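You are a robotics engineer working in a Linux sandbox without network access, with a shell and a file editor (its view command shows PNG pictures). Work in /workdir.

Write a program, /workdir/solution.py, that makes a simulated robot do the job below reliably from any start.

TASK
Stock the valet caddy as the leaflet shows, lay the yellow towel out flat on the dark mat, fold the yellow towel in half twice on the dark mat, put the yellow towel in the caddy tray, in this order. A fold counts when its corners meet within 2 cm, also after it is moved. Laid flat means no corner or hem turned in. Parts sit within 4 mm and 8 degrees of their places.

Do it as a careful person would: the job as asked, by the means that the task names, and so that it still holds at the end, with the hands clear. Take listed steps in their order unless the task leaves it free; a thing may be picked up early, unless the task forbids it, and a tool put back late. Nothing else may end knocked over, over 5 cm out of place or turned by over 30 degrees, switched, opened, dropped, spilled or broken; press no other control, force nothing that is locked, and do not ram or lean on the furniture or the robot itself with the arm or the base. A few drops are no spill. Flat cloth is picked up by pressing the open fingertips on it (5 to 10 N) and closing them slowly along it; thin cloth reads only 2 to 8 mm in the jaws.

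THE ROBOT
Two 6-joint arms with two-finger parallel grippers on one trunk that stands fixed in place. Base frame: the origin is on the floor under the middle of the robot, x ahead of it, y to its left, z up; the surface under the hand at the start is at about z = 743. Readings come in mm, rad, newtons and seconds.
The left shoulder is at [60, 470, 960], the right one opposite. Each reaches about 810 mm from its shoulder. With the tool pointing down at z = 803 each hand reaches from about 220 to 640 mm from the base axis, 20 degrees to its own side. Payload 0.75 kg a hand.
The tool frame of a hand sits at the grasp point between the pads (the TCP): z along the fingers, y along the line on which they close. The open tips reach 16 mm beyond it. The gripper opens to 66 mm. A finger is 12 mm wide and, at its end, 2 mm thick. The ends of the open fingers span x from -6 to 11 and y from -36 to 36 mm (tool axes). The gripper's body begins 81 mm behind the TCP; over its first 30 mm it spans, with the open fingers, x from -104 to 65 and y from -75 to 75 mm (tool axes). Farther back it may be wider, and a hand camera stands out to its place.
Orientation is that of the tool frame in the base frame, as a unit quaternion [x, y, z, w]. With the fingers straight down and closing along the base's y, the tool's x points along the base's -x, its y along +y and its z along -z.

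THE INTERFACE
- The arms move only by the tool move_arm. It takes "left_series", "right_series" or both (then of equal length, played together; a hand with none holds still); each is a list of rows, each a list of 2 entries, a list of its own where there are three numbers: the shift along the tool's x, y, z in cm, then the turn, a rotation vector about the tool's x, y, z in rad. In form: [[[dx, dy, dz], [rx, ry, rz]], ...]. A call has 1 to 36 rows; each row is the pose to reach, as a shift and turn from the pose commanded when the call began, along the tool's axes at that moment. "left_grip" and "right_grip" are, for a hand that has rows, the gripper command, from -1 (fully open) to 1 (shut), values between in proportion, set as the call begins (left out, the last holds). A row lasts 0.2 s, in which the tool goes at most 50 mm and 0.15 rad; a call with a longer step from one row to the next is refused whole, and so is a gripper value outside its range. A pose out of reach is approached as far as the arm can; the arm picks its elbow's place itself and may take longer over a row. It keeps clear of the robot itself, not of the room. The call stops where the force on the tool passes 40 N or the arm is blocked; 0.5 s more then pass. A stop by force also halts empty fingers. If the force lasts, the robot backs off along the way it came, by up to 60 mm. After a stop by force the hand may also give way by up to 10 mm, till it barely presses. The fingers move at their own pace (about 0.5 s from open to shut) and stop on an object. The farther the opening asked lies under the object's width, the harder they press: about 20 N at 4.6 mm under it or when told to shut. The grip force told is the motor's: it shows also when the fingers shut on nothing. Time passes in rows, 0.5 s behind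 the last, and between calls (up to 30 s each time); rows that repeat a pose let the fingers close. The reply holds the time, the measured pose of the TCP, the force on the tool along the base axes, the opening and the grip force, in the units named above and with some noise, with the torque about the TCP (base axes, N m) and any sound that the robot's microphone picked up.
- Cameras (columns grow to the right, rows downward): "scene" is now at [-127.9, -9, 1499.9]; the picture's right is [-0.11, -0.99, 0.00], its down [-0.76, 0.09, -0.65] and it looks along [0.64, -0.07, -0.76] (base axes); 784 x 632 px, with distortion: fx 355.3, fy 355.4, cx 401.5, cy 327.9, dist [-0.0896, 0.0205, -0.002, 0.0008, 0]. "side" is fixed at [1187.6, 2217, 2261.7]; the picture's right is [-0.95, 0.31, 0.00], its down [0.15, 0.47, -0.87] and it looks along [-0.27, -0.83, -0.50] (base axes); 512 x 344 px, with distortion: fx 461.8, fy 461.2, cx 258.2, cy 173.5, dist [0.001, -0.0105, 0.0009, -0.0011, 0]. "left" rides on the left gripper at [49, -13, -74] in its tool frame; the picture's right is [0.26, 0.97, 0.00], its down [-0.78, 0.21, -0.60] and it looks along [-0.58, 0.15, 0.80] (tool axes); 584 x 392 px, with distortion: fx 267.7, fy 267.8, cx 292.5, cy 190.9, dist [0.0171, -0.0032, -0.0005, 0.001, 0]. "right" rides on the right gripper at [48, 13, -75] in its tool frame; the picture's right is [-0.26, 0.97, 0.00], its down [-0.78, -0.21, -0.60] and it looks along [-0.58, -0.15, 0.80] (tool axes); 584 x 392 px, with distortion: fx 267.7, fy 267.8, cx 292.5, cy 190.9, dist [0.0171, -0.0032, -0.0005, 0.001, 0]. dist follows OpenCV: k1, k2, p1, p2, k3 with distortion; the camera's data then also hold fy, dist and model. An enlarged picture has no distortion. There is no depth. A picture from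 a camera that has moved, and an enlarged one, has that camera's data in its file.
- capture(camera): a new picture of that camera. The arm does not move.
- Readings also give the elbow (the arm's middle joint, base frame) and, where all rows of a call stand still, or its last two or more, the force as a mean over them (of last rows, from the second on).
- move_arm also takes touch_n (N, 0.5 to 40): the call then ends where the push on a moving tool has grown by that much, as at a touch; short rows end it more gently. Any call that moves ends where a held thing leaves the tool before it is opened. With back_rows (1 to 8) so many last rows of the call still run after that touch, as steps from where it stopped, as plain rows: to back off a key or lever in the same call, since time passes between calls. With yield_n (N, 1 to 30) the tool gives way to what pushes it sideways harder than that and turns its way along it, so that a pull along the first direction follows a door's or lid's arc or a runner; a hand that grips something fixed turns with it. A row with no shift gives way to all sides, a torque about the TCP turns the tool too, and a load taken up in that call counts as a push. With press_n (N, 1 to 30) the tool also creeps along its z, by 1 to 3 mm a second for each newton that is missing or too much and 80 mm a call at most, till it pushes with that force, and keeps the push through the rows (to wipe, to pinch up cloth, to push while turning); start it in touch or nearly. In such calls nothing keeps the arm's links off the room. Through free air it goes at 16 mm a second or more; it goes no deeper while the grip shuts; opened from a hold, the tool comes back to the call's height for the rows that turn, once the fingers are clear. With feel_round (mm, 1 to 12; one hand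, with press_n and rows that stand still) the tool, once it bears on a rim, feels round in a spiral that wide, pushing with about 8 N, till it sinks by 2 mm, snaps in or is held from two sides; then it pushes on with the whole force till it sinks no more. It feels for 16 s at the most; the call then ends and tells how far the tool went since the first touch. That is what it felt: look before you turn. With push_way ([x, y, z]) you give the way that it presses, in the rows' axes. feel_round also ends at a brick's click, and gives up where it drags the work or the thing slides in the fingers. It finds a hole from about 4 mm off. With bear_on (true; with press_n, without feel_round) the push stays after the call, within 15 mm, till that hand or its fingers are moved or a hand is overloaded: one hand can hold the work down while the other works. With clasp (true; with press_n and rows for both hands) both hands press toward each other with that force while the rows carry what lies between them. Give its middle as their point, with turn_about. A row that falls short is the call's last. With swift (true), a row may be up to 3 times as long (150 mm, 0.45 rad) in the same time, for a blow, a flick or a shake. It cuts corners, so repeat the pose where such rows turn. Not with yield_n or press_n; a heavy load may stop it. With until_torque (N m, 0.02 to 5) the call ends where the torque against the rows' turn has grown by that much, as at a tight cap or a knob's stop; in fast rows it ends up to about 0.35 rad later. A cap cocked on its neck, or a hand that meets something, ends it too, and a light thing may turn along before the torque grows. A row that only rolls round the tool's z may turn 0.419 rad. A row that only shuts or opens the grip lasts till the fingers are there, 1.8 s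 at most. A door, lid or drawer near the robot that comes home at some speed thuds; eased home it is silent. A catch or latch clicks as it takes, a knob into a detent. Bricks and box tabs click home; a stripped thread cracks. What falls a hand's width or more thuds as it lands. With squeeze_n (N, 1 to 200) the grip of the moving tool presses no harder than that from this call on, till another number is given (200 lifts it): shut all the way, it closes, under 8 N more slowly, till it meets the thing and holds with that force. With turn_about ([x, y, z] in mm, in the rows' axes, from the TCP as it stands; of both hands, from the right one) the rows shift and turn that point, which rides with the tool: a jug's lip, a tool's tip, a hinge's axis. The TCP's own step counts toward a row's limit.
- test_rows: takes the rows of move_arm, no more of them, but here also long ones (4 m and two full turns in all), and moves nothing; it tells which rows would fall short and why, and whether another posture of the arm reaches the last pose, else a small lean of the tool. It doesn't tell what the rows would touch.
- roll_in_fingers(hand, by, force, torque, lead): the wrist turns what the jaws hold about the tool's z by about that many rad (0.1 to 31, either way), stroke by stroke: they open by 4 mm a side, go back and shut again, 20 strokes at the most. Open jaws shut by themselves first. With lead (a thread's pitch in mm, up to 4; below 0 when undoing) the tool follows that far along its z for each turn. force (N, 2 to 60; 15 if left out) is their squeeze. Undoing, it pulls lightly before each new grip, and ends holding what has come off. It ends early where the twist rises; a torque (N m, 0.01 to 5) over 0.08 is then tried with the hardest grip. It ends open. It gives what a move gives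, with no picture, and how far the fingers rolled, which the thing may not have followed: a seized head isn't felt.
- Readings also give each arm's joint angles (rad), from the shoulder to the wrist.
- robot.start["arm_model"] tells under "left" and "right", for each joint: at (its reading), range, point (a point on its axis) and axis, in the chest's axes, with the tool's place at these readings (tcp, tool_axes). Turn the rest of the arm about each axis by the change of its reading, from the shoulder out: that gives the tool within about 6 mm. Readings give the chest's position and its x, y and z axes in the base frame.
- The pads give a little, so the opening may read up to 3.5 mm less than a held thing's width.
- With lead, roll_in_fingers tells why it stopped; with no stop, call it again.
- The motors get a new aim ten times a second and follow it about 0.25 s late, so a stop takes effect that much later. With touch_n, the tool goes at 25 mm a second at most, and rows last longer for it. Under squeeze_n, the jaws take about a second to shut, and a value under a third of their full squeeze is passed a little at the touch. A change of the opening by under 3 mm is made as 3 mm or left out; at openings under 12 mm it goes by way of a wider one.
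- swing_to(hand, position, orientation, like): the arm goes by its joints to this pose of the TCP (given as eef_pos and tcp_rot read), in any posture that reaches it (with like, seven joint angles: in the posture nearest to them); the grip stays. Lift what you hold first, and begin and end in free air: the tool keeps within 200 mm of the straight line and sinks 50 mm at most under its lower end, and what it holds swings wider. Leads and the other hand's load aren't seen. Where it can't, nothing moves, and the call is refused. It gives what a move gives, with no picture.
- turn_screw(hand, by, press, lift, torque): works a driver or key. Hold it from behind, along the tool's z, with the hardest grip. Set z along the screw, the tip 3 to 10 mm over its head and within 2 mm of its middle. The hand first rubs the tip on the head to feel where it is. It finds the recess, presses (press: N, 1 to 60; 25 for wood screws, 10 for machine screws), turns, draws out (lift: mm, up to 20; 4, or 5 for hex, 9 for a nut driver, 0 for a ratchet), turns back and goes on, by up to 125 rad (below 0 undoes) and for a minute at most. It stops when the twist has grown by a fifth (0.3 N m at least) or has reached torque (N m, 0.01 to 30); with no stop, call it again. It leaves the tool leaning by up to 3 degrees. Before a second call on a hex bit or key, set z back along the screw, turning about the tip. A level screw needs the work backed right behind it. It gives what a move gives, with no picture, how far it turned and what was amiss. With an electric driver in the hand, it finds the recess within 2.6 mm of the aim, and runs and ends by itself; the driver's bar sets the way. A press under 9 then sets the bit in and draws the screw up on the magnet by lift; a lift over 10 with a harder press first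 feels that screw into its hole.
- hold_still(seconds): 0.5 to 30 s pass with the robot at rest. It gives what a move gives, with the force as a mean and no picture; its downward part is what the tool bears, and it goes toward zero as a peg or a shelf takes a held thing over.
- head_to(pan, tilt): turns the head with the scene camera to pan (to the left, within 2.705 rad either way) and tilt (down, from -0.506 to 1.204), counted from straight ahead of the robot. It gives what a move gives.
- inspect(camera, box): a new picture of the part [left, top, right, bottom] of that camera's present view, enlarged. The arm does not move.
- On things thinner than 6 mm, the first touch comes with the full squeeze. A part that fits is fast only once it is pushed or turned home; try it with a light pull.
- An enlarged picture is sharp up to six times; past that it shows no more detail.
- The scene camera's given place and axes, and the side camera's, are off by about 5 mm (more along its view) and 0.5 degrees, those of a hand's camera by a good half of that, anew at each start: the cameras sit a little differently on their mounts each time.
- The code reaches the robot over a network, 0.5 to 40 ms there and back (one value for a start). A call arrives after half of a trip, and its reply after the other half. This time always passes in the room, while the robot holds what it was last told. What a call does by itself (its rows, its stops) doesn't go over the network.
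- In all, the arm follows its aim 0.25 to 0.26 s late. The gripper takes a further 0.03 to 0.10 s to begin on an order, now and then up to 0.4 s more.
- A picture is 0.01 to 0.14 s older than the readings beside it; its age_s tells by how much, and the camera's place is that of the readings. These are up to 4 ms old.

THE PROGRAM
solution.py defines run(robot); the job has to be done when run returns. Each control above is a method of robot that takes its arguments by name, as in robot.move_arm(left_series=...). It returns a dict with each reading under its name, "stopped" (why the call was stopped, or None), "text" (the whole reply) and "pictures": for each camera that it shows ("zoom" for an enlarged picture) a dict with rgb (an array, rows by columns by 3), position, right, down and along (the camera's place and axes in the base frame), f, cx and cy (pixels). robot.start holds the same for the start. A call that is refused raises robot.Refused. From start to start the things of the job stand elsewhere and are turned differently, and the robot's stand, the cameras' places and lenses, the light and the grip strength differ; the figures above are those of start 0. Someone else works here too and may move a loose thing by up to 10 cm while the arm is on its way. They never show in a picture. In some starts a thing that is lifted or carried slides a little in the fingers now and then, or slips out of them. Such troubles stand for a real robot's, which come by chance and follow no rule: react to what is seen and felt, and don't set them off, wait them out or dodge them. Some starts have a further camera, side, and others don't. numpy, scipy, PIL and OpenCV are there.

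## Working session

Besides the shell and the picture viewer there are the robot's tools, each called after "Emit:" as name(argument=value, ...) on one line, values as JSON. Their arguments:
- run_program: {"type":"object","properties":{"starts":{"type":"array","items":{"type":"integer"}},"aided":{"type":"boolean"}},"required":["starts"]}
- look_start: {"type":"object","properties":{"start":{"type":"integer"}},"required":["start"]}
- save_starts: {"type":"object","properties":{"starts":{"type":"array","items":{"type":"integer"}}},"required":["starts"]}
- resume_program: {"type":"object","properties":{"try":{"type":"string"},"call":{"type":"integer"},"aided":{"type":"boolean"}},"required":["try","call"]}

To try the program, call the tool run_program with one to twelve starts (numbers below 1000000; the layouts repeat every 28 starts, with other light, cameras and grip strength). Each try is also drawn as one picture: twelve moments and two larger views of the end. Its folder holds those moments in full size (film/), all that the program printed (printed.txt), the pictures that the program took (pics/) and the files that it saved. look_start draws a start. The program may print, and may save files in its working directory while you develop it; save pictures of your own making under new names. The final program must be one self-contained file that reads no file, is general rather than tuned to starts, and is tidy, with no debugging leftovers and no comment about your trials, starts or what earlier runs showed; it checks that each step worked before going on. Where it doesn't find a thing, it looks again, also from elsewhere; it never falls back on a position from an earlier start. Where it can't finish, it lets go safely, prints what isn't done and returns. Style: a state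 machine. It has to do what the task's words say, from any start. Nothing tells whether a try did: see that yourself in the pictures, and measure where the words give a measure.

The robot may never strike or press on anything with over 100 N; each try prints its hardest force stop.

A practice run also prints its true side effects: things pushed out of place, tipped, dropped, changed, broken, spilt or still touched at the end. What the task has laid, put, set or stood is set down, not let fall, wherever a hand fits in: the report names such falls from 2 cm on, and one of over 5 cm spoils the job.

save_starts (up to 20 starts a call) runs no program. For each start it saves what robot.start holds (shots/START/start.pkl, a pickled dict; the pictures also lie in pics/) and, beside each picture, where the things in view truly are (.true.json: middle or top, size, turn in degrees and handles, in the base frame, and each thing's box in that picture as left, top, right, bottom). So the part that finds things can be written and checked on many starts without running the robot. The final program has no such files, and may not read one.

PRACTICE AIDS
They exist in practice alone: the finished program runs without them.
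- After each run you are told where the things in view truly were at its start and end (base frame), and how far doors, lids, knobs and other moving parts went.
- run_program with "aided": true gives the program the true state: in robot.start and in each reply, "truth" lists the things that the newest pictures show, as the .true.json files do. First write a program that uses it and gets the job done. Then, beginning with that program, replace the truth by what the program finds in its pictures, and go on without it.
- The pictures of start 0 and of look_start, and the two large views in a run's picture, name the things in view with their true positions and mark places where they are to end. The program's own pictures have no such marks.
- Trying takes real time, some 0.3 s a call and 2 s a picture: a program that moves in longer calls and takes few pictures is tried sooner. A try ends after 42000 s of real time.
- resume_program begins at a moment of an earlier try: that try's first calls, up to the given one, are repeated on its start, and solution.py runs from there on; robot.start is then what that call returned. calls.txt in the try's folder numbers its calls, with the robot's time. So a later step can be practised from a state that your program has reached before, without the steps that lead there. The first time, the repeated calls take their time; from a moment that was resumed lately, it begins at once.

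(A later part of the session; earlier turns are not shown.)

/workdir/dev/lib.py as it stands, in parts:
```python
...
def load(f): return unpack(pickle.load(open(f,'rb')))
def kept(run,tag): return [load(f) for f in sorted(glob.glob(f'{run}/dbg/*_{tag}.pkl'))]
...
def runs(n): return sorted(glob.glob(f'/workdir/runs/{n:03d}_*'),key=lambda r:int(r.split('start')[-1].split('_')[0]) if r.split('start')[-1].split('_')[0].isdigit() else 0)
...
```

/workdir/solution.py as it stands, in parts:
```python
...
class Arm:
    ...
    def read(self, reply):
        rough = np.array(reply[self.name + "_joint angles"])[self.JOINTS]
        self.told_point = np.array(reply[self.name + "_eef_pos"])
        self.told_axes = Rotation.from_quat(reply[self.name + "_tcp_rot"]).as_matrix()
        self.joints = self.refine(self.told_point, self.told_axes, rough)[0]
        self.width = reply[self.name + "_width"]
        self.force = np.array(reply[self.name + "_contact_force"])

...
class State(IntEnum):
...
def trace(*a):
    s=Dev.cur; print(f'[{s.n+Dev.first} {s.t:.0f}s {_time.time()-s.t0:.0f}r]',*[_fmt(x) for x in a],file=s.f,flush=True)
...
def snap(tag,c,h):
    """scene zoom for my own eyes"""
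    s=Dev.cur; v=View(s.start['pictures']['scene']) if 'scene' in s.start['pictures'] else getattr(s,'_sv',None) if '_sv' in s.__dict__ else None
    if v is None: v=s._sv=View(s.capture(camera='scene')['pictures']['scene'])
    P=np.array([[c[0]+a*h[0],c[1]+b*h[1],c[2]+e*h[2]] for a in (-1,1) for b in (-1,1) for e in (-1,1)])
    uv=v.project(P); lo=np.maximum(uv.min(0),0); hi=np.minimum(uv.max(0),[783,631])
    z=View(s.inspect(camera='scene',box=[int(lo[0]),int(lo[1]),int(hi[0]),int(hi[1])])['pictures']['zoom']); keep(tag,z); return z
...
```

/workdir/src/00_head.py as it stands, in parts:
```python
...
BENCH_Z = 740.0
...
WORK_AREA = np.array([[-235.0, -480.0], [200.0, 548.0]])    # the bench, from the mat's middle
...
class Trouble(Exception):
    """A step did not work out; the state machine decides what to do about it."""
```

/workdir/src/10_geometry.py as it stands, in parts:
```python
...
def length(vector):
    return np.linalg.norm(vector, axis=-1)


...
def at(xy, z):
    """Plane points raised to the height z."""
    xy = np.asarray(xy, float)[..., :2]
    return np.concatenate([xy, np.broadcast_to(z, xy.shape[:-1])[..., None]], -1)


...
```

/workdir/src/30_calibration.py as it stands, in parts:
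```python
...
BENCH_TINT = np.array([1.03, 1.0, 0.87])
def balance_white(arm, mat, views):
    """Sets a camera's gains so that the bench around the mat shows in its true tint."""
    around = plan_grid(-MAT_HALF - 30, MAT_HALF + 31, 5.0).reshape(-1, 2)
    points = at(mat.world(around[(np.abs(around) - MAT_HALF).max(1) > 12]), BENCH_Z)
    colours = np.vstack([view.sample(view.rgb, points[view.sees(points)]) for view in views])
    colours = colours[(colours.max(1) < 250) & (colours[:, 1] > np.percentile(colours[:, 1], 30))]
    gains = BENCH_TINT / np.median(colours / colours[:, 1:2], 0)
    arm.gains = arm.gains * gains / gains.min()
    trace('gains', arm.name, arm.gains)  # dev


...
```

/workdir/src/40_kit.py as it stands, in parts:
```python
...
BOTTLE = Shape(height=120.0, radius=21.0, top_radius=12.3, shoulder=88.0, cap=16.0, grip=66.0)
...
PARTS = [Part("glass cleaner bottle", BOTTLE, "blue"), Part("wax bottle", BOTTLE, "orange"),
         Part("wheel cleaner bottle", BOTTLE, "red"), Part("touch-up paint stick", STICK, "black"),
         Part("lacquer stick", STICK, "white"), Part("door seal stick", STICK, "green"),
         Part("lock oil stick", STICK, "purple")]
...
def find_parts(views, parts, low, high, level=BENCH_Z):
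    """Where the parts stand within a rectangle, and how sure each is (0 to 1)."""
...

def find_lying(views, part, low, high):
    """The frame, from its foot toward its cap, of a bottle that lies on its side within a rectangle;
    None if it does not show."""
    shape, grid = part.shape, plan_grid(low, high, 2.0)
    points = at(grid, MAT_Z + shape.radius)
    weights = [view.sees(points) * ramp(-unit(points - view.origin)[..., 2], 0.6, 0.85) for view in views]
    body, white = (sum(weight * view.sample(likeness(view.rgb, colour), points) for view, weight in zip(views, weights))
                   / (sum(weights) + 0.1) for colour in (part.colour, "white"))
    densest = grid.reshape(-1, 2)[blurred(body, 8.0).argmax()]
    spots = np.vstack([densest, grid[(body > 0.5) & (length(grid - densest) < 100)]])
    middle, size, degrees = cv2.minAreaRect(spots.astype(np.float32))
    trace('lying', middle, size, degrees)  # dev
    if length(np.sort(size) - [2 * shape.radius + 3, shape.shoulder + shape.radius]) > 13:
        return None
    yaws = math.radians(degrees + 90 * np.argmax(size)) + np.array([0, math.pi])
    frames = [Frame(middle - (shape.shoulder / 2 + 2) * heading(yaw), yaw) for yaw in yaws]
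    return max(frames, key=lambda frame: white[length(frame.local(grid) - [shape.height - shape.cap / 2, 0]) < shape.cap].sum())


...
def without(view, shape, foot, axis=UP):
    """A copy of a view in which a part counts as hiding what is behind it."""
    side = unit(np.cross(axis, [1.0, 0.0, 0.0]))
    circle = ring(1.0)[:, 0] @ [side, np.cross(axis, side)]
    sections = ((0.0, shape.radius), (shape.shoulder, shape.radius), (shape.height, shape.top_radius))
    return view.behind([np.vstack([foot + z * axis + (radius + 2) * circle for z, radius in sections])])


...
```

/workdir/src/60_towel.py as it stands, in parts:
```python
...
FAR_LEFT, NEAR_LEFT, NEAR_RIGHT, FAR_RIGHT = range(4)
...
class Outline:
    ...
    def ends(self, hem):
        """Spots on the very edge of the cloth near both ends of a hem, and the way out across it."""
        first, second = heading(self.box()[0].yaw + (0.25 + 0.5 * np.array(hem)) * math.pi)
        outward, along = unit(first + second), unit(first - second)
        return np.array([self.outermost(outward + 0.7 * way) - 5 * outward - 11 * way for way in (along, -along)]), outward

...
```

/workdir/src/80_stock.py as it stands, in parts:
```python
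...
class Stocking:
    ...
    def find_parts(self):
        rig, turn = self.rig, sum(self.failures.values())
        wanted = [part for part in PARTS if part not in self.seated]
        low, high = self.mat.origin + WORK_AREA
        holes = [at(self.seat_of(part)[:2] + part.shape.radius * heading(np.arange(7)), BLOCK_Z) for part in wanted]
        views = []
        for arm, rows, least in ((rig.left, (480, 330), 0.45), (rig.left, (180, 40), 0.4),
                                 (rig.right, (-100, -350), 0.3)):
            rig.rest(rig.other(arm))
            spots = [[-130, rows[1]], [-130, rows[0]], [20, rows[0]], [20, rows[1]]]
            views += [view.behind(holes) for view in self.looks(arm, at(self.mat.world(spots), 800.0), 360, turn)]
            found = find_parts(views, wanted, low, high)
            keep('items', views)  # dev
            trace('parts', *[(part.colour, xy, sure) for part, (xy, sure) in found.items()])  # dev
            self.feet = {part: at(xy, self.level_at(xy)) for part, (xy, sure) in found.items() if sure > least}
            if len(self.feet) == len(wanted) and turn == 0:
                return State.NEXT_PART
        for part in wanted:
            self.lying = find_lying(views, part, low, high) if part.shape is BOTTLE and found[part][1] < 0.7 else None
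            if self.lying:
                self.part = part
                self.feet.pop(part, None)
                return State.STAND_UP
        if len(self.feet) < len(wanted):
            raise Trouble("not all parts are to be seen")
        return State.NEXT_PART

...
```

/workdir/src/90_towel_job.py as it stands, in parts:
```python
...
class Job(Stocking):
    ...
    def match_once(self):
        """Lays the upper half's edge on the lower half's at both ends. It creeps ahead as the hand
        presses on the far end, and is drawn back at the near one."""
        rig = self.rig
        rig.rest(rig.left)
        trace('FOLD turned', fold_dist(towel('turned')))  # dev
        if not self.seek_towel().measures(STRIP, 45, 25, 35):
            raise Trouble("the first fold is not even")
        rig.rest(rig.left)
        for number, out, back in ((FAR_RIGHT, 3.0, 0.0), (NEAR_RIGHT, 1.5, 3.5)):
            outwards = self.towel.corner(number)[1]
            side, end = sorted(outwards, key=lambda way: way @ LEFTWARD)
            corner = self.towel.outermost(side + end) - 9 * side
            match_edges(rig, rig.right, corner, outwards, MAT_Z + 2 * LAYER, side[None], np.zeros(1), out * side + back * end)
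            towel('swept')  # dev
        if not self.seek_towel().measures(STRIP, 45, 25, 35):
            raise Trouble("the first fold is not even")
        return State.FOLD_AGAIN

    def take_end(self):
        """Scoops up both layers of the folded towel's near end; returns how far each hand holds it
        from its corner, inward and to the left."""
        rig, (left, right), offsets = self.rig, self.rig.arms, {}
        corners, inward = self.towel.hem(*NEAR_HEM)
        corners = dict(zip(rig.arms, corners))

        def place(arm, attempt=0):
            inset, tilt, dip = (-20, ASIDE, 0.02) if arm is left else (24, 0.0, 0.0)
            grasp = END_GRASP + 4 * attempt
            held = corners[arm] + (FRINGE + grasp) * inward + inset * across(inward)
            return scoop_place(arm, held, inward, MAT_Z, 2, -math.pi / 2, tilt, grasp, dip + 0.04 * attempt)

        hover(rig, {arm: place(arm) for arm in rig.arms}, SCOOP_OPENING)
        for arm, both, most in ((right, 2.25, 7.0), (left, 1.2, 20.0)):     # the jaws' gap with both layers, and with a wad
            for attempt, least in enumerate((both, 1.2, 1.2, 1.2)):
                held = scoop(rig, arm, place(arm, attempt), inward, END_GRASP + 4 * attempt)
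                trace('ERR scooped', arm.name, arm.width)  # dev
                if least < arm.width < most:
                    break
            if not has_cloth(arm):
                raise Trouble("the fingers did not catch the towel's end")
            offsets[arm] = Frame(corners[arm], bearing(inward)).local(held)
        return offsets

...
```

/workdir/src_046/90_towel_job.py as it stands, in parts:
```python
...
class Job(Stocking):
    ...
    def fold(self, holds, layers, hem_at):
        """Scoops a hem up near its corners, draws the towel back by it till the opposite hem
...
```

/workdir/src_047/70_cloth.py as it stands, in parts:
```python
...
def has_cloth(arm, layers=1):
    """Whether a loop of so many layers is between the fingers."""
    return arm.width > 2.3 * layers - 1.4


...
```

View /workdir/view/a.png

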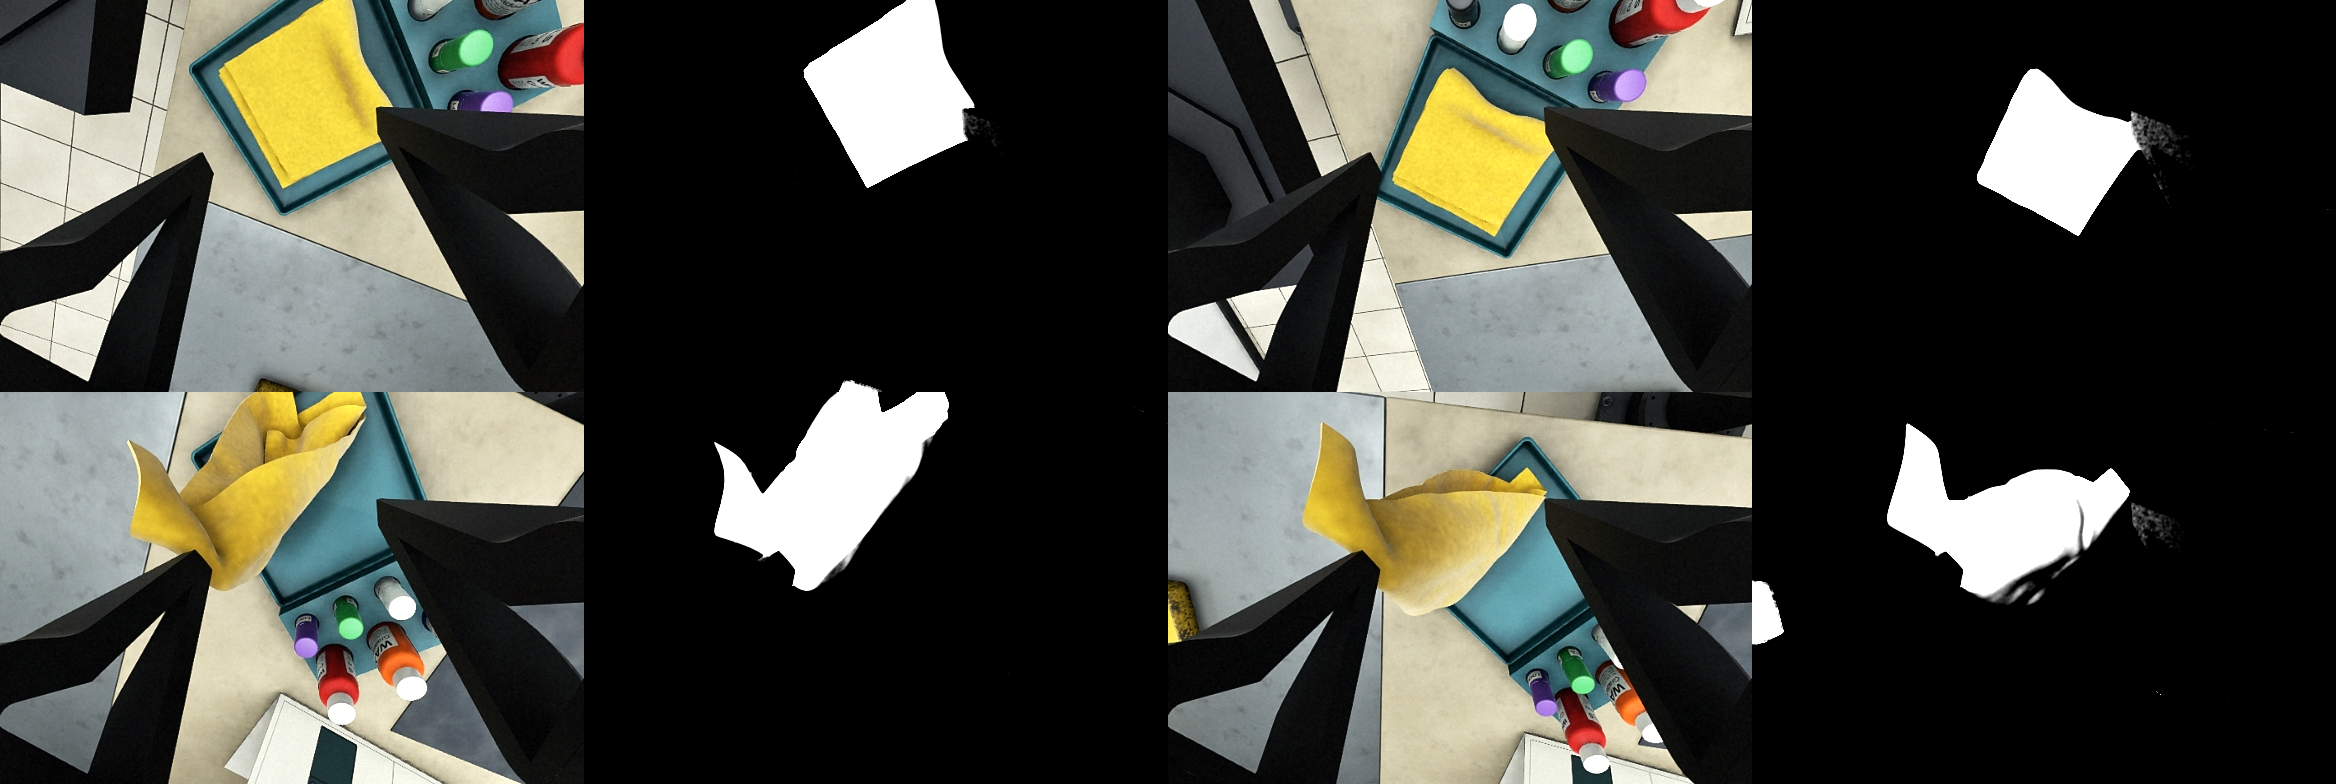

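```bash
cd /workdir/dev; head -30 t23.py; echo; head -30 t24.py; echo; cat t21.py; timeout 60 python3 t23.py 148 149 150 151 | cut -c1-220 | tail -45
```

```text
"""near corners during the scoop: moves of L3, L4 (u,v,z) from before the scoop, and L4-L3 at pulled/placed"""
import sys,glob,re,numpy as np
for n in sys.argv[1:]:
  for r in sorted(glob.glob(f'/workdir/runs/{n}_start*')):
    I=None; row=None
    for l in open(r+'/log.txt'):
        if 'TOWEL before' in l:
            B=np.array(eval(re.search(r'\[\[.*?\]\]',l)[0])); d=B[:,:2]-B[:,:2].mean(0); I=[int((d@w).argmax()) for w in ([1,-1],[-1,-1],[-1,1],[1,1])]
        if I is None: continue
        m=re.search(r'TOWEL (\w+) (\[\[.*?\]\])',l); f=lambda v:('%d,%d,%d'%(-v[1],v[0],v[2])).ljust(11)
        if '== FOLD_AGAIN' in l: row=[r[-12:].replace('_start',':')]; C0=C; row.append('4-3 '+f(C[3]-C[2]))
        if row and '  scooped' in l: row.append(l.split()[-2]+l.split()[-1][:-1])
        if m:
            C=np.array(eval(m[2]))[I]
            if row and m[1]=='held': row.append('d3 '+f(C[2]-C0[2])+' d4 '+f(C[3]-C0[3])); H=C
            if row and m[1]=='pulled': row.append('pulled 4-3 '+f(C[3]-C[2])+' far '+f(C[1]-C[0]-H[1]+H[0]))
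            if row and m[1]=='rough': row.append('rough '+f(C[3]-C[2])); print(*row); row=None
        if row and 'TROUBLE' in l: print(*row); row=None

import sys,glob,re,numpy as np
R={0:[],1:[]}
for n in (137,138,146,148,150):
  for r in sorted(glob.glob(f'/workdir/runs/{n}_start*')):
    I=None; on=False
    for l in open(r+'/log.txt'):
        g=lambda i=0:np.array(eval(re.findall(r'\[-?[\d.]+,[-\d.,]+\]',l)[i]))
        if 'TOWEL before' in l:
            B=np.array(eval(re.search(r'\[\[.*?\]\]',l)[0])); d=B[:,:2]-B[:,:2].mean(0); I=[int((d@w).argmax()) for w in ([1,-1],[-1,-1],[-1,1],[1,1])]
        if I is None: continue
        if on and '  down' in l: down=g()
        if on and '  pressed' in l: pr=g()
        if on and '  drag' in l: miss=g(); lead=g(1)
        m=re.search(r'TOWEL (\w+) (\[\[.*?\]\])',l)
        if m:
            N=np.array(eval(m[2]))[I]
            if m[1]=='turned': k=0; on=True
            elif m[1]=='swept' and k<2:
                D=(N-C)[:,:2]; D=np.c_[-D[:,1],D[:,0]]; R[k].append(np.r_[D.ravel(),-miss[1],miss[0],-lead[1],lead[0],down[:2]]); k+=1
                if '-v' in sys.argv and n>140: print(r[-3:],'NF'[k-1],' '.join('L%d(%d,%d)'%(i+1,*d.round()) for i,d in enumerate(D)),'miss',miss,'lead',lead,'down',down,pr)
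            C=N
for k in R:
    A=np.array(R[k]); print('NF'[k],len(A)); print(' median',np.median(A,0).round(1).reshape(-1,2).tolist()); print(' mad',np.median(abs(A-np.median(A,0)),0).round(1).reshape(-1,2).tolist())
    top=2 if k==0 else 1; x=A[:,2*top]; 
    for j in range(4): print('  L%d v ~'%(j+1),np.polyfit(x,A[:,2*j+1],1).round(2),'u ~',np.polyfit(x,A[:,2*j],1).round(2))

import glob,re,numpy as np,sys
for n in sys.argv[1:]:
  for r in sorted(glob.glob(f'/workdir/runs/{n}_start*')):
    row=None
    for l in open(r+'/log.txt'):
        if 'TOWEL before' in l:
            B=np.array(eval(re.search(r'\[\[.*?\]\]',l)[0])); d=B[:,:2]-B[:,:2].mean(0); I=[int((d@w).argmax()) for w in ([1,-1],[-1,-1],[-1,1],[1,1])]
            B=B[I]; s=lambda a,b:np.linalg.norm(B[a]-B[b])
            row=[r[-12:].replace('_start',':'),'left%d right%d near%d far%d'%(s(2,3),s(0,1),s(1,2),s(0,3))]
        if row is None: continue
        if 'ERR shut' in l: row.append(l.split()[-1])
        m=re.search(r'TOWEL (hung|turned|swept|matched) (\[\[.*?\]\])',l)
        if m:
            C=np.array(eval(m[2]))[I]; f=lambda v:'%d,%d'%(-v[1],v[0])
            if m[1]=='hung': row.append('hung n(%s,z%d) f(%s,z%d)'%(f(C[2]-C[3]),C[2,2]-C[3,2],f(C[1]-C[0]),C[1,2]-C[0,2]))
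            elif m[1]=='turned': row.append('laid n(%s) f(%s)'%(f(C[2]-C[3]),f(C[1]-C[0]))); row.append('')
            else: row[-1]=m[1]+' n(%s) f(%s)'%(f(C[2]-C[3]),f(C[1]-C[0]))
        if '== FOLD_AGAIN' in l or 'TROUBLE' in l: print(*row); row=None
148:507 4-3 -5,-3,-4    [3.86,2.15]3.2 [4.74,-1.26]0.0 [3.82,-0.92]0.0 [3.21,0.17]0.0
148:508 4-3 -4,-11,-9   [0.29,-0.83]2.9 [1.52,-1.15]2.9 d3 -16,15,17   d4 -4,26,19    pulled 4-3 9,0,-7      far 12,-5,-2    rough -5,-14,6   
148:511 4-3 -9,-12,-1   [-0.12,-1.27]2.4 [4.73,-1.33]2.0 d3 -2,17,20    d4 -2,28,8     pulled 4-3 -9,-4,-13   far 2,-3,1      rough -12,-9,6   
148:517 4-3 0,0,-2      [1.09,-2.92]3.1 [2.37,-0.19]1.8 d3 -6,26,24    d4 -4,28,14    pulled 4-3 1,1,-12     far 4,-4,0      rough -8,-17,1   
148:523 4-3 -10,-14,-1  [-0.87,-2.78]2.6 [3.32,-1.24]2.6 d3 2,14,19     d4 -5,28,15    pulled 4-3 -16,-4,-5   far -14,-9,-6   rough -16,3,5    
148:525 4-3 -19,2,-2    [0.07,-2.72]2.7 [0.95,-3.01]0.0 [1.54,-3.51]2.7 d3 -3,20,28    d4 6,20,7      pulled 4-3 -11,-1,-23  far 4,-5,0      rough -6,-20,11  
148:530 4-3 -7,-2,-2    [1.85,-0.32]5.3 [4.31,-0.82]10.3 d3 -4,24,8     d4 -2,31,9     pulled 4-3 -4,4,-1     far 0,-1,0      rough -7,-9,-1   
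150:532 4-3 -2,-1,-2    [2.53,2.96]2.6 [2.54,-0.94]1.7 d3 -11,18,12   d4 -13,28,18   pulled 4-3 -3,9,3      far 8,-8,0      rough 1,-12,-9   
150:533 4-3 -20,-33,-4  [0.18,-2.28]2.0 [0.23,1.16]1.9 d3 3,2,5       d4 -8,31,24    pulled 4-3 -28,-28,69  far 0,1,1       rough 37,128,4   
150:534 4-3 -4,-3,-2    [4.19,1.32]4.0 [1.76,0.85]1.4 d3 -11,30,6    d4 -1,34,5     pulled 4-3 5,1,-3      far 0,-1,0      rough 3,-4,0     
150:536 4-3 -17,-10,-21 [3.25,3.52]2.3 [1.2,-2.97]10.1 d3 -6,21,14    d4 9,27,32     pulled 4-3 -2,-6,-2    far -1,0,1      rough -2,-3,7    
150:537 4-3 -1,-1,-1    [-0.62,-1.39]2.2 [0.85,-2.35]1.8 d3 -5,19,13    d4 -13,13,11   pulled 4-3 -3,-5,-8    far 26,-20,-6   rough -7,-30,-2  
150:538 4-3 -7,-8,-1    [1.46,-0.94]3.1 [3.48,1.05]1.9 d3 -1,21,19    d4 1,31,10     pulled 4-3 -5,1,-10    far 0,0,0       rough -8,-1,4    
150:539 4-3 -12,-18,-1  [0.14,-0.43]1.7 [1.7,-3.86]3.1 d3 1,7,15      d4 -5,21,5     pulled 4-3 -17,-16,-7  far 0,-3,0      rough -14,-5,3   
150:540 4-3 -11,-16,-4  [3.87,2.63]1.7 [2.2,-2.0]2.2 d3 -9,19,24    d4 -5,29,9     pulled 4-3 -7,-13,-21  far 1,-3,0      rough -18,-13,12 
150:541 4-3 -8,-16,-3   [0.87,3.01]3.0 [-0.04,-1.02]2.5 d3 -4,11,16    d4 -5,29,7     pulled 4-3 -9,-2,-12   far 2,-2,0      rough -10,-3,15  
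150:542 4-3 -4,-2,-1    [0.16,-4.75]2.5 [0.49,2.79]1.6 d3 -5,24,31    d4 -5,28,11    pulled 4-3 -5,0,-21    far 5,-3,1      rough -2,-13,1   
150:543 4-3 -6,-8,0     [3.57,4.2]2.1 [2.64,1.07]1.9 d3 -7,23,22    d4 -5,12,10    pulled 4-3 -81,-62,-138 far 24,-18,-3  
151:544 4-3 -3,-4,-2    [2.05,2.59]2.6 [2.95,-1.44]0.0 [1.55,-2.0]1.8 d3 -6,27,18    d4 -3,30,9     pulled 4-3 -1,-2,-10   far 0,-1,0      rough -2,-4,6    
151:545 4-3 -6,-4,-1    [2.4,0.48]2.9 [3.4,0.96]1.8 d3 -13,24,30   d4 0,30,7      pulled 4-3 7,0,-24     far 8,-8,1      rough -1,-17,4   
151:545 4-3 -19,-2,-16  [1.58,0.38]2.3 [2.98,-3.58]2.3 d3 -3,26,18    d4 14,25,12    pulled 4-3 -1,-7,-21   far 3,-6,4      rough -6,-25,16  
151:546 4-3 -3,1,-2     [0.26,-3.84]2.8 [1.41,-0.96]2.0 d3 -4,24,18    d4 0,25,8      pulled 4-3 -1,1,-12    far 6,-5,-1     rough -5,-20,5   
151:546 4-3 -9,-20,1    [-0.38,-3.51]1.8 [2.07,-1.7]10.0 [5.9,0.9]1.8 [2.1,-2.02]1.8 d3 -1,42,26    d4 -22,43,13   pulled 4-3 17,-40,62   far 0,-4,-3     rough 99,120,-4  
151:548 4-3 -8,-2,-1    [0.39,-2.04]2.6 [-0.25,1.43]11.6 d3 -5,26,19    d4 -2,26,17    pulled 4-3 -5,-3,-3    far 7,-9,1      rough -5,-6,8    
151:549 4-3 -30,14,0    [2.26,-2.28]3.3 [-0.05,1.8]3.0 d3 21,20,11    d4 1,7,0       pulled 4-3 -46,1,-16   far 2,-7,0      rough -41,-20,20 
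151:549 4-3 1,10,2      [1.97,-0.42]2.6 [-0.35,3.91]1.9 d3 -12,30,28   d4 -9,20,15    pulled 4-3 4,-1,-11    far 5,-5,-9     rough 6,-23,-7   
151:550 4-3 -3,-1,-2    [2.19,1.65]2.2 [0.53,-4.55]2.2 [2.67,-0.81]1.4 d3 -4,31,4     d4 -1,27,0     pulled 4-3 -125,-31,-140 far 27,-29,0    rough -157,-128,-1
151:551 4-3 -1,-1,-1    [0.48,0.24]8.7 [2.69,-2.08]2.8 [0.69,0.81]2.2 d3 -6,30,37    d4 -7,32,19    pulled 4-3 -2,-2,-19   far 0,-1,0      rough -5,-13,10  
151:551 4-3 6,17,0      [-0.82,-3.37]2.5 [3.29,2.14]1.4 d3 -4,23,7     d4 -1,4,2      pulled 4-3 9,-7,-2     far 11,-7,-1    rough 10,-11,-5  
151:553 4-3 -2,-3,-1    [1.96,-2.65]2.7 [2.63,-0.5]1.9 d3 -4,26,17    d4 -2,28,8     pulled 4-3 -1,-1,-9    far 24,-14,-1   rough -2,-18,-5  
151:553 4-3 -42,-9,0    [2.61,-2.52]2.5 [1.29,0.67]3.6 d3 -6,18,5     d4 -7,4,2      pulled 4-3 -103,-38,-97 far 2,-7,0      rough -75,-133,3 
151:553 4-3 -2,4,-15    [2.99,2.2]2.9 [0.14,-1.65]2.7 d3 -14,24,11   d4 -8,14,7     pulled 4-3 4,-8,-17    far 2,-16,3     rough -10,-20,11 
151:554 4-3 -12,32,-31  [1.8,3.6]1.9 [4.05,1.08]1.6 [1.19,-2.35]9.6 d3 7,42,-28    d4 -1,3,0      pulled 4-3 -135,19,-128 far 3,-9,-4     rough -140,-143,-3
151:555 4-3 -6,-1,-2    [3.93,3.47]3.6 [3.67,-1.63]3.1 d3 -11,24,13   d4 -14,31,16   pulled 4-3 -10,5,0     far 0,0,0       rough -6,-12,4   
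151:555 4-3 -7,-6,0     [1.3,-2.11]2.5 [2.42,-2.95]3.8 d3 -1,27,28    d4 4,28,27     pulled 4-3 -3,-6,-1    far -2,1,0      rough -3,-2,0    
```

```bash
cd /workdir; cat > /tmp/e1.py <<'E'
import sys; sys.path.insert(0,'dev'); from edit import *
sub('src/30_calibration.py',('''    """Sets a camera's gains so that the bench around the mat shows in its true tint."""''',
'''    """Sets a camera's gains so that the bench around the mat shows in its true tint, unless it is overexposed."""'''),
('''    gains = BENCH_TINT / np.median(colours / colours[:, 1:2], 0)
    arm.gains = arm.gains * gains / gains.min()
''','''    gains = BENCH_TINT / np.median(colours / colours[:, 1:2], 0) if len(colours) > 200 else np.ones(3)
    if np.ptp(gains) < 0.25:
        arm.gains = arm.gains * gains / gains.min()
'''))
sub('src/40_kit.py',('''def find_lying(views''','''def find_together(views, parts, low, high):
    """The like among bottles, whose caps are passed over lest they be taken for the white stick."""
    found = find_parts(views, [part for part in parts if part.colour != "white"], low, high)
    for part, (xy, sure) in found.items():
        if part.shape is BOTTLE and sure > 0.3:
            views = [without(view, BOTTLE, at(xy, BENCH_Z)) for view in views]
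    return found | find_parts(views, [part for part in parts if part not in found], low, high)


def find_lying(views'''))
sub(S,('found = find_parts(views, wanted, low, high)','found = find_together(views, wanted, low, high)'))
sub(J,('''        """Lays the upper half's edge on the lower half's at both ends. It creeps ahead as the hand
        presses on the far end, and is drawn back at the near one."""''',
'''        """Lays the upper half's edge on the lower half's at both ends. It is left a little slack,
        as it is to lie on the inside of the next fold."""'''),
('for number, out, back in ((FAR_RIGHT, 3.0, 0.0), (NEAR_RIGHT, 1.5, 3.5)):','for number, out in ((FAR_RIGHT, 3.0), (NEAR_RIGHT, 1.5)):'),
('out * side + back * end)','out * side - 3 * end)'),
('''        for arm, both, most in ((right, 2.25, 7.0), (left, 1.2, 20.0)):     # the jaws' gap with both layers, and with a wad
            for attempt, least in enumerate((both, 1.2, 1.2, 1.2)):
''','''        for arm, least, most in ((right, 2.25, 7.0), (left, 1.2, 20.0)):    # the jaws' gap with both layers, and with a wad
            for attempt in range(4):
'''),
('''            if not has_cloth(arm):
                raise Trouble("the fingers did not catch the towel's end")''','''            else:
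                raise Trouble("the fingers did not catch both layers of the towel's end")'''))
E
python3 /tmp/e1.py; cat exp/full.py; cd dev; cat > t26.py <<'E'
from lib import *
W=PARTS[4]
for n in map(int,sys.argv[1:]):
  for r in runs(n):
    fs=sorted(glob.glob(f'{r}/dbg/*_items.pkl'))
    if not fs or '552' in r: continue
    k=load(fs[0]); mat=kept(r,'cal')[0]['obj']['mat']; low,high=mat.origin+WORK_AREA
    f=find_together(k['obj'],PARTS[:3]+[W],low,high); old=find_parts(k['obj'],[W],low,high)
    t=np.array(k['truth']['lacquer stick']['centre'][:2])
    print(r[-3:],'old %d %.2f'%(length(old[W][0]-t),old[W][1]),'new %d %.2f'%(length(f[W][0]-t),f[W][1]),flush=True)
E
(timeout 50 python3 t26.py 151 > /tmp/o1 2>&1 &  timeout 50 python3 t26.py 150 > /tmp/o2 2>&1; wait); paste /tmp/o1 /tmp/o2
```

```text
LAY={0: (0, [484, -532], 0.47), 1: (0, [439, -522], 0.7), 2: (0, [498, -536], -0.02), 3: (0, [388, -419], -1.68), 4: (0, [420, -564], -0.82), 5: (0, [531, -583], -0.54), 6: (0, [467, -399], -1.2), 7: (0, [491, -479], -1.45), 8: (0, [418, -484], 0.28), 9: (0, [474, -373], -0.98), 10: (0, [502, -479], -2.95), 11: (0, [420, -424], 0.03), 12: (0, [402, -473], -0.68), 13: (0, [350, -482], 0.1), 14: (0, [414, -460], -1.27), 15: (0, [440, -464], 1.19), 16: (0, [397, -395], 0.12), 17: (0, [453, -480], -1.75), 18: (0, [405, -509], 0.28), 19: (0, [394, -407], 1.54), 20: (0, [442, -457], -1.68), 21: (0, [417, -451], -1.52), 22: (0, [368, -381], 1.68), 23: (0, [476, -385], 0.35), 24: (0, [471, -518], -1.26), 25: (0, [513, -365], -0.21), 26: (0, [473, -358], 2.88), 27: (0, [501, -549], 0.45)}
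def LAYOUT(job): return min(LAY, key=lambda n: length(job.caddy.origin - LAY[n][1]) + 100 * abs(wrap(job.caddy.yaw - LAY[n][2])))
def VARIANT(job): return LAYOUT(job)
BUDGET = 4900
def watch(job, state):
    if _time.time() - Dev.cur.t0 > BUDGET - {State.DRAW_OUT:800,State.SPREAD:500,State.FOLD_ONCE:300,State.FOLD_AGAIN:300}.get(state,0) and state < State.STOW: raise Over
    trace('==', state.name)
    if job.caddy: save_job(job)
def blame(t): trace('TROUBLE' if isinstance(t, Trouble) else 'CRASH', t if isinstance(t, Trouble) else _tb.format_exc()[-700:].replace('\n', ' '))
_ct = Job.check_tray
def check_tray(job):
    _ct(job); trace('== DONE'); snap('done', at(job.left_at, 760.), (130, 130, 20)); return State.FIND_TOWEL
Job.check_tray = check_tray
_run = run
def main(robot):
    Dev.jaws = False
    with suppress(Over): _run(robot)
run=guarded(main)
544 old 4 0.82 new 4 0.82	532 old 2 0.75 new 2 0.75
545 old 4 0.83 new 4 0.75	533 old 10 0.88 new 10 0.83
546 old 8 0.76 new 8 0.76	534 old 18 0.34 new 18 0.34
547 old 96 0.66 new 282 0.25	535 old 5 0.75 new 5 0.75
548 old 10 0.84 new 10 0.84	536 old 2 0.82 new 2 0.82
549 old 1 0.76 new 1 0.76	537 old 6 0.74 new 6 0.74
550 old 3 0.60 new 3 0.60	538 old 0 0.81 new 0 0.81
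551 old 3 0.70 new 3 0.70	539 old 2 0.74 new 2 0.74
553 old 0 0.83 new 0 0.83	540 old 3 0.83 new 3 0.83
554 old 4 0.85 new 4 0.85	541 old 3 0.74 new 3 0.74
555 old 3 0.73 new 3 0.73	542 old 3 0.76 new 3 0.76
	543 old 8 0.50 new 8 0.50
```

```bash
cd /workdir; cat dev/build.py dev/b.sh; head -20 dev/dry2.py; python3 - <<'E'
import re
s=open('exp/full.py').read()
s=s.replace('BUDGET = 4900','BUDGET = 2150').replace("; snap('done', at(job.left_at, 760.), (130, 130, 20)); return State.FIND_TOWEL","; return State.DONE")
s=s.replace("    trace('==', state.name)\n","    if state >= State.FOLD_AGAIN: job.folded = True\n    if state is State.FIND_TOWEL and hasattr(job, 'folded'): raise Over\n    trace('==', state.name)\n")
open('exp/first.py','w').write(s)
E
python3 dev/build.py final; cp solution.py /tmp/final.py; python3 -m pyflakes /tmp/final.py 2>&1 | head; dev/b.sh first; cp -r src src_152; tail -22 solution.py | cut -c1-200
```

```text
"""build.py [exp.py|final]  -> /workdir/solution.py"""
import sys,glob,re
mode=sys.argv[1]
src=''.join(open(f).read() for f in sorted(glob.glob('/workdir/src/*.py')))
if mode=='final':
    src='\n'.join(l for l in src.split('\n') if not l.rstrip().endswith('# dev')).rstrip()+'\n'
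else:
    src+='\n'+open('/workdir/dev/hooks.py').read()+'\n'+open(mode).read()
compile(src,'solution.py','exec')
open('/workdir/solution.py','w').write(src)
#!/bin/bash
# b.sh exp1 exp2 ... : concatenates experiments and builds
cd /workdir; rm -f /tmp/exp.py; for f in "$@"; do cat exp/$f.py >> /tmp/exp.py; done; python3 dev/build.py /tmp/exp.py
"""dry2.py [-v] [-f] layouts.. : kinematic dry run of the towel states (-f: from the flat towel on)"""
from mock import *
import lib,traceback
g=vars(lib); nop=lambda *a,**k:None
class Dev: pass
g.update(hanging=nop,Dev=Dev,sweep_truth=nop,towel=lambda *a:np.zeros((4,3)),scene=nop,jaws=nop,snap=nop,closeup=nop,fold_dist=lambda *a:np.zeros(6),refresh_truth=nop,trace=lambda *a:print(*a) if '-v' in sys.argv else print('q',a[1],round(a[2]),a[5],end=' ') if a[0]=='LAID' else print('H%d%d'%a[1]+a[2][0],end=' ') if a[0]=='HEM' else print('shy',a[1],end=' ') if a[0]=='shy' else print('s',end='') if a[0]=='smoothing' else print('B',end=' ') if a[0]=='VARIANT slack' else None,has_cloth=lambda *a:True)
def rect(c,w,h,a=0.): return Frame(np.array(c,float),a).world(np.array([[1,1],[-1,1],[-1,-1],[1,-1]])*[w/2,h/2])
_mc=lib.match_edges
def mc(rig,arm,c,o,l,ways,*a,**k):
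    base=rig.polys[0]; look=rig.look; first=[]
    def lk(arm):
        first.append(arm.place.tip[:2]); rig.polys=[base,base+first[-1]-first[0]+np.array([11,-7])[:len(ways)]@ways]; return look(arm)
    rig.look=lk
    try: return _mc(rig,arm,c,o,l,ways,*a,**k)
    finally: rig.look=look; rig.polys=[base]
g['match_edges']=mc; g['VARIANT']=lambda j:1; g['LAX']=False
def dry(n):
    off=np.array(eval(os.environ.get('OFF','0,0')),float)
    job=make(n); rig=job.rig; L,R=rig.arms; job.locate_caddy=lambda *a:rig.rest(R)
    te=job.take_end
python3.13: No module named pyflakes

LAY={0: (0, [484, -532], 0.47), 1: (0, [439, -522], 0.7), 2: (0, [498, -536], -0.02), 3: (0, [388, -419], -1.68), 4: (0, [420, -564], -0.82), 5: (0, [531, -583], -0.54), 6: (0, [467, -399], -1.2), 7: 
def LAYOUT(job): return min(LAY, key=lambda n: length(job.caddy.origin - LAY[n][1]) + 100 * abs(wrap(job.caddy.yaw - LAY[n][2])))
def VARIANT(job): return LAYOUT(job)
BUDGET = 2150
def watch(job, state):
    if _time.time() - Dev.cur.t0 > BUDGET - {State.DRAW_OUT:800,State.SPREAD:500,State.FOLD_ONCE:300,State.FOLD_AGAIN:300}.get(state,0) and state < State.STOW: raise Over
    if state >= State.FOLD_AGAIN: job.folded = True
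    if state is State.FIND_TOWEL and hasattr(job, 'folded'): raise Over
    trace('==', state.name)
    if job.caddy: save_job(job)
def blame(t): trace('TROUBLE' if isinstance(t, Trouble) else 'CRASH', t if isinstance(t, Trouble) else _tb.format_exc()[-700:].replace('\n', ' '))
_ct = Job.check_tray
def check_tray(job):
    _ct(job); trace('== DONE'); return State.DONE
Job.check_tray = check_tray
_run = run
def main(robot):
    Dev.jaws = False
    with suppress(Over): _run(robot)
run=guarded(main)
```

```bash
cd /workdir; cat > dev/lint.py <<'E'
import ast,symtable,builtins,sys,re,collections
s=open(sys.argv[1]).read(); top=symtable.symtable(s,'f','exec'); G={x.get_name() for x in top.get_symbols() if x.is_assigned() or x.is_imported() or x.is_namespace()}
def walk(t):
    for x in t.get_symbols():
        n=x.get_name()
        if x.is_global() and x.is_referenced() and n not in G and not hasattr(builtins,n): print('undefined',t.get_name(),n)
    for c in t.get_children(): walk(c)
walk(top)
tree=ast.parse(s)
for f in ast.walk(tree):
    if isinstance(f,ast.FunctionDef):
        st={n.id for n in ast.walk(f) if isinstance(n,ast.Name) and isinstance(n.ctx,ast.Store)}|{a.arg for a in f.args.args}; ld={n.id for n in ast.walk(f) if isinstance(n,ast.Name) and isinstance(n.ctx,ast.Load)}
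        u=st-ld-{'_','self'}
        if u: print('unused local',f.name,u)
cnt=collections.Counter(re.findall(r'\w+',s))
names=G|{f.name for f in ast.walk(tree) if isinstance(f,ast.FunctionDef)}|{n.attr for n in ast.walk(tree) if isinstance(n,ast.Attribute) and isinstance(n.ctx,ast.Store)}
print('once:',[n for n in names if cnt[n]<2 and cnt[n.upper()]==0 or cnt[n]<2 and n.isupper()])
st={n.attr for n in ast.walk(tree) if isinstance(n,ast.Attribute) and isinstance(n.ctx,ast.Store)}; ld={n.attr for n in ast.walk(tree) if isinstance(n,ast.Attribute) and isinstance(n.ctx,ast.Load)}
print('attrs never read',st-ld); print(len(s.split('\n')),'lines; longest',max(map(len,s.split('\n'))))
E
python3 dev/lint.py /tmp/final.py; grep -n "trace\|keep(\|truth\|Dev\b" /tmp/final.py
```

```text
unused local sink_into {'stopped'}
unused local __init__ {'count'}
once: ['TRAY_HALF', 'wait', '__exit__', '__enter__']
attrs never read {'views'}
2679 lines; longest 134
```

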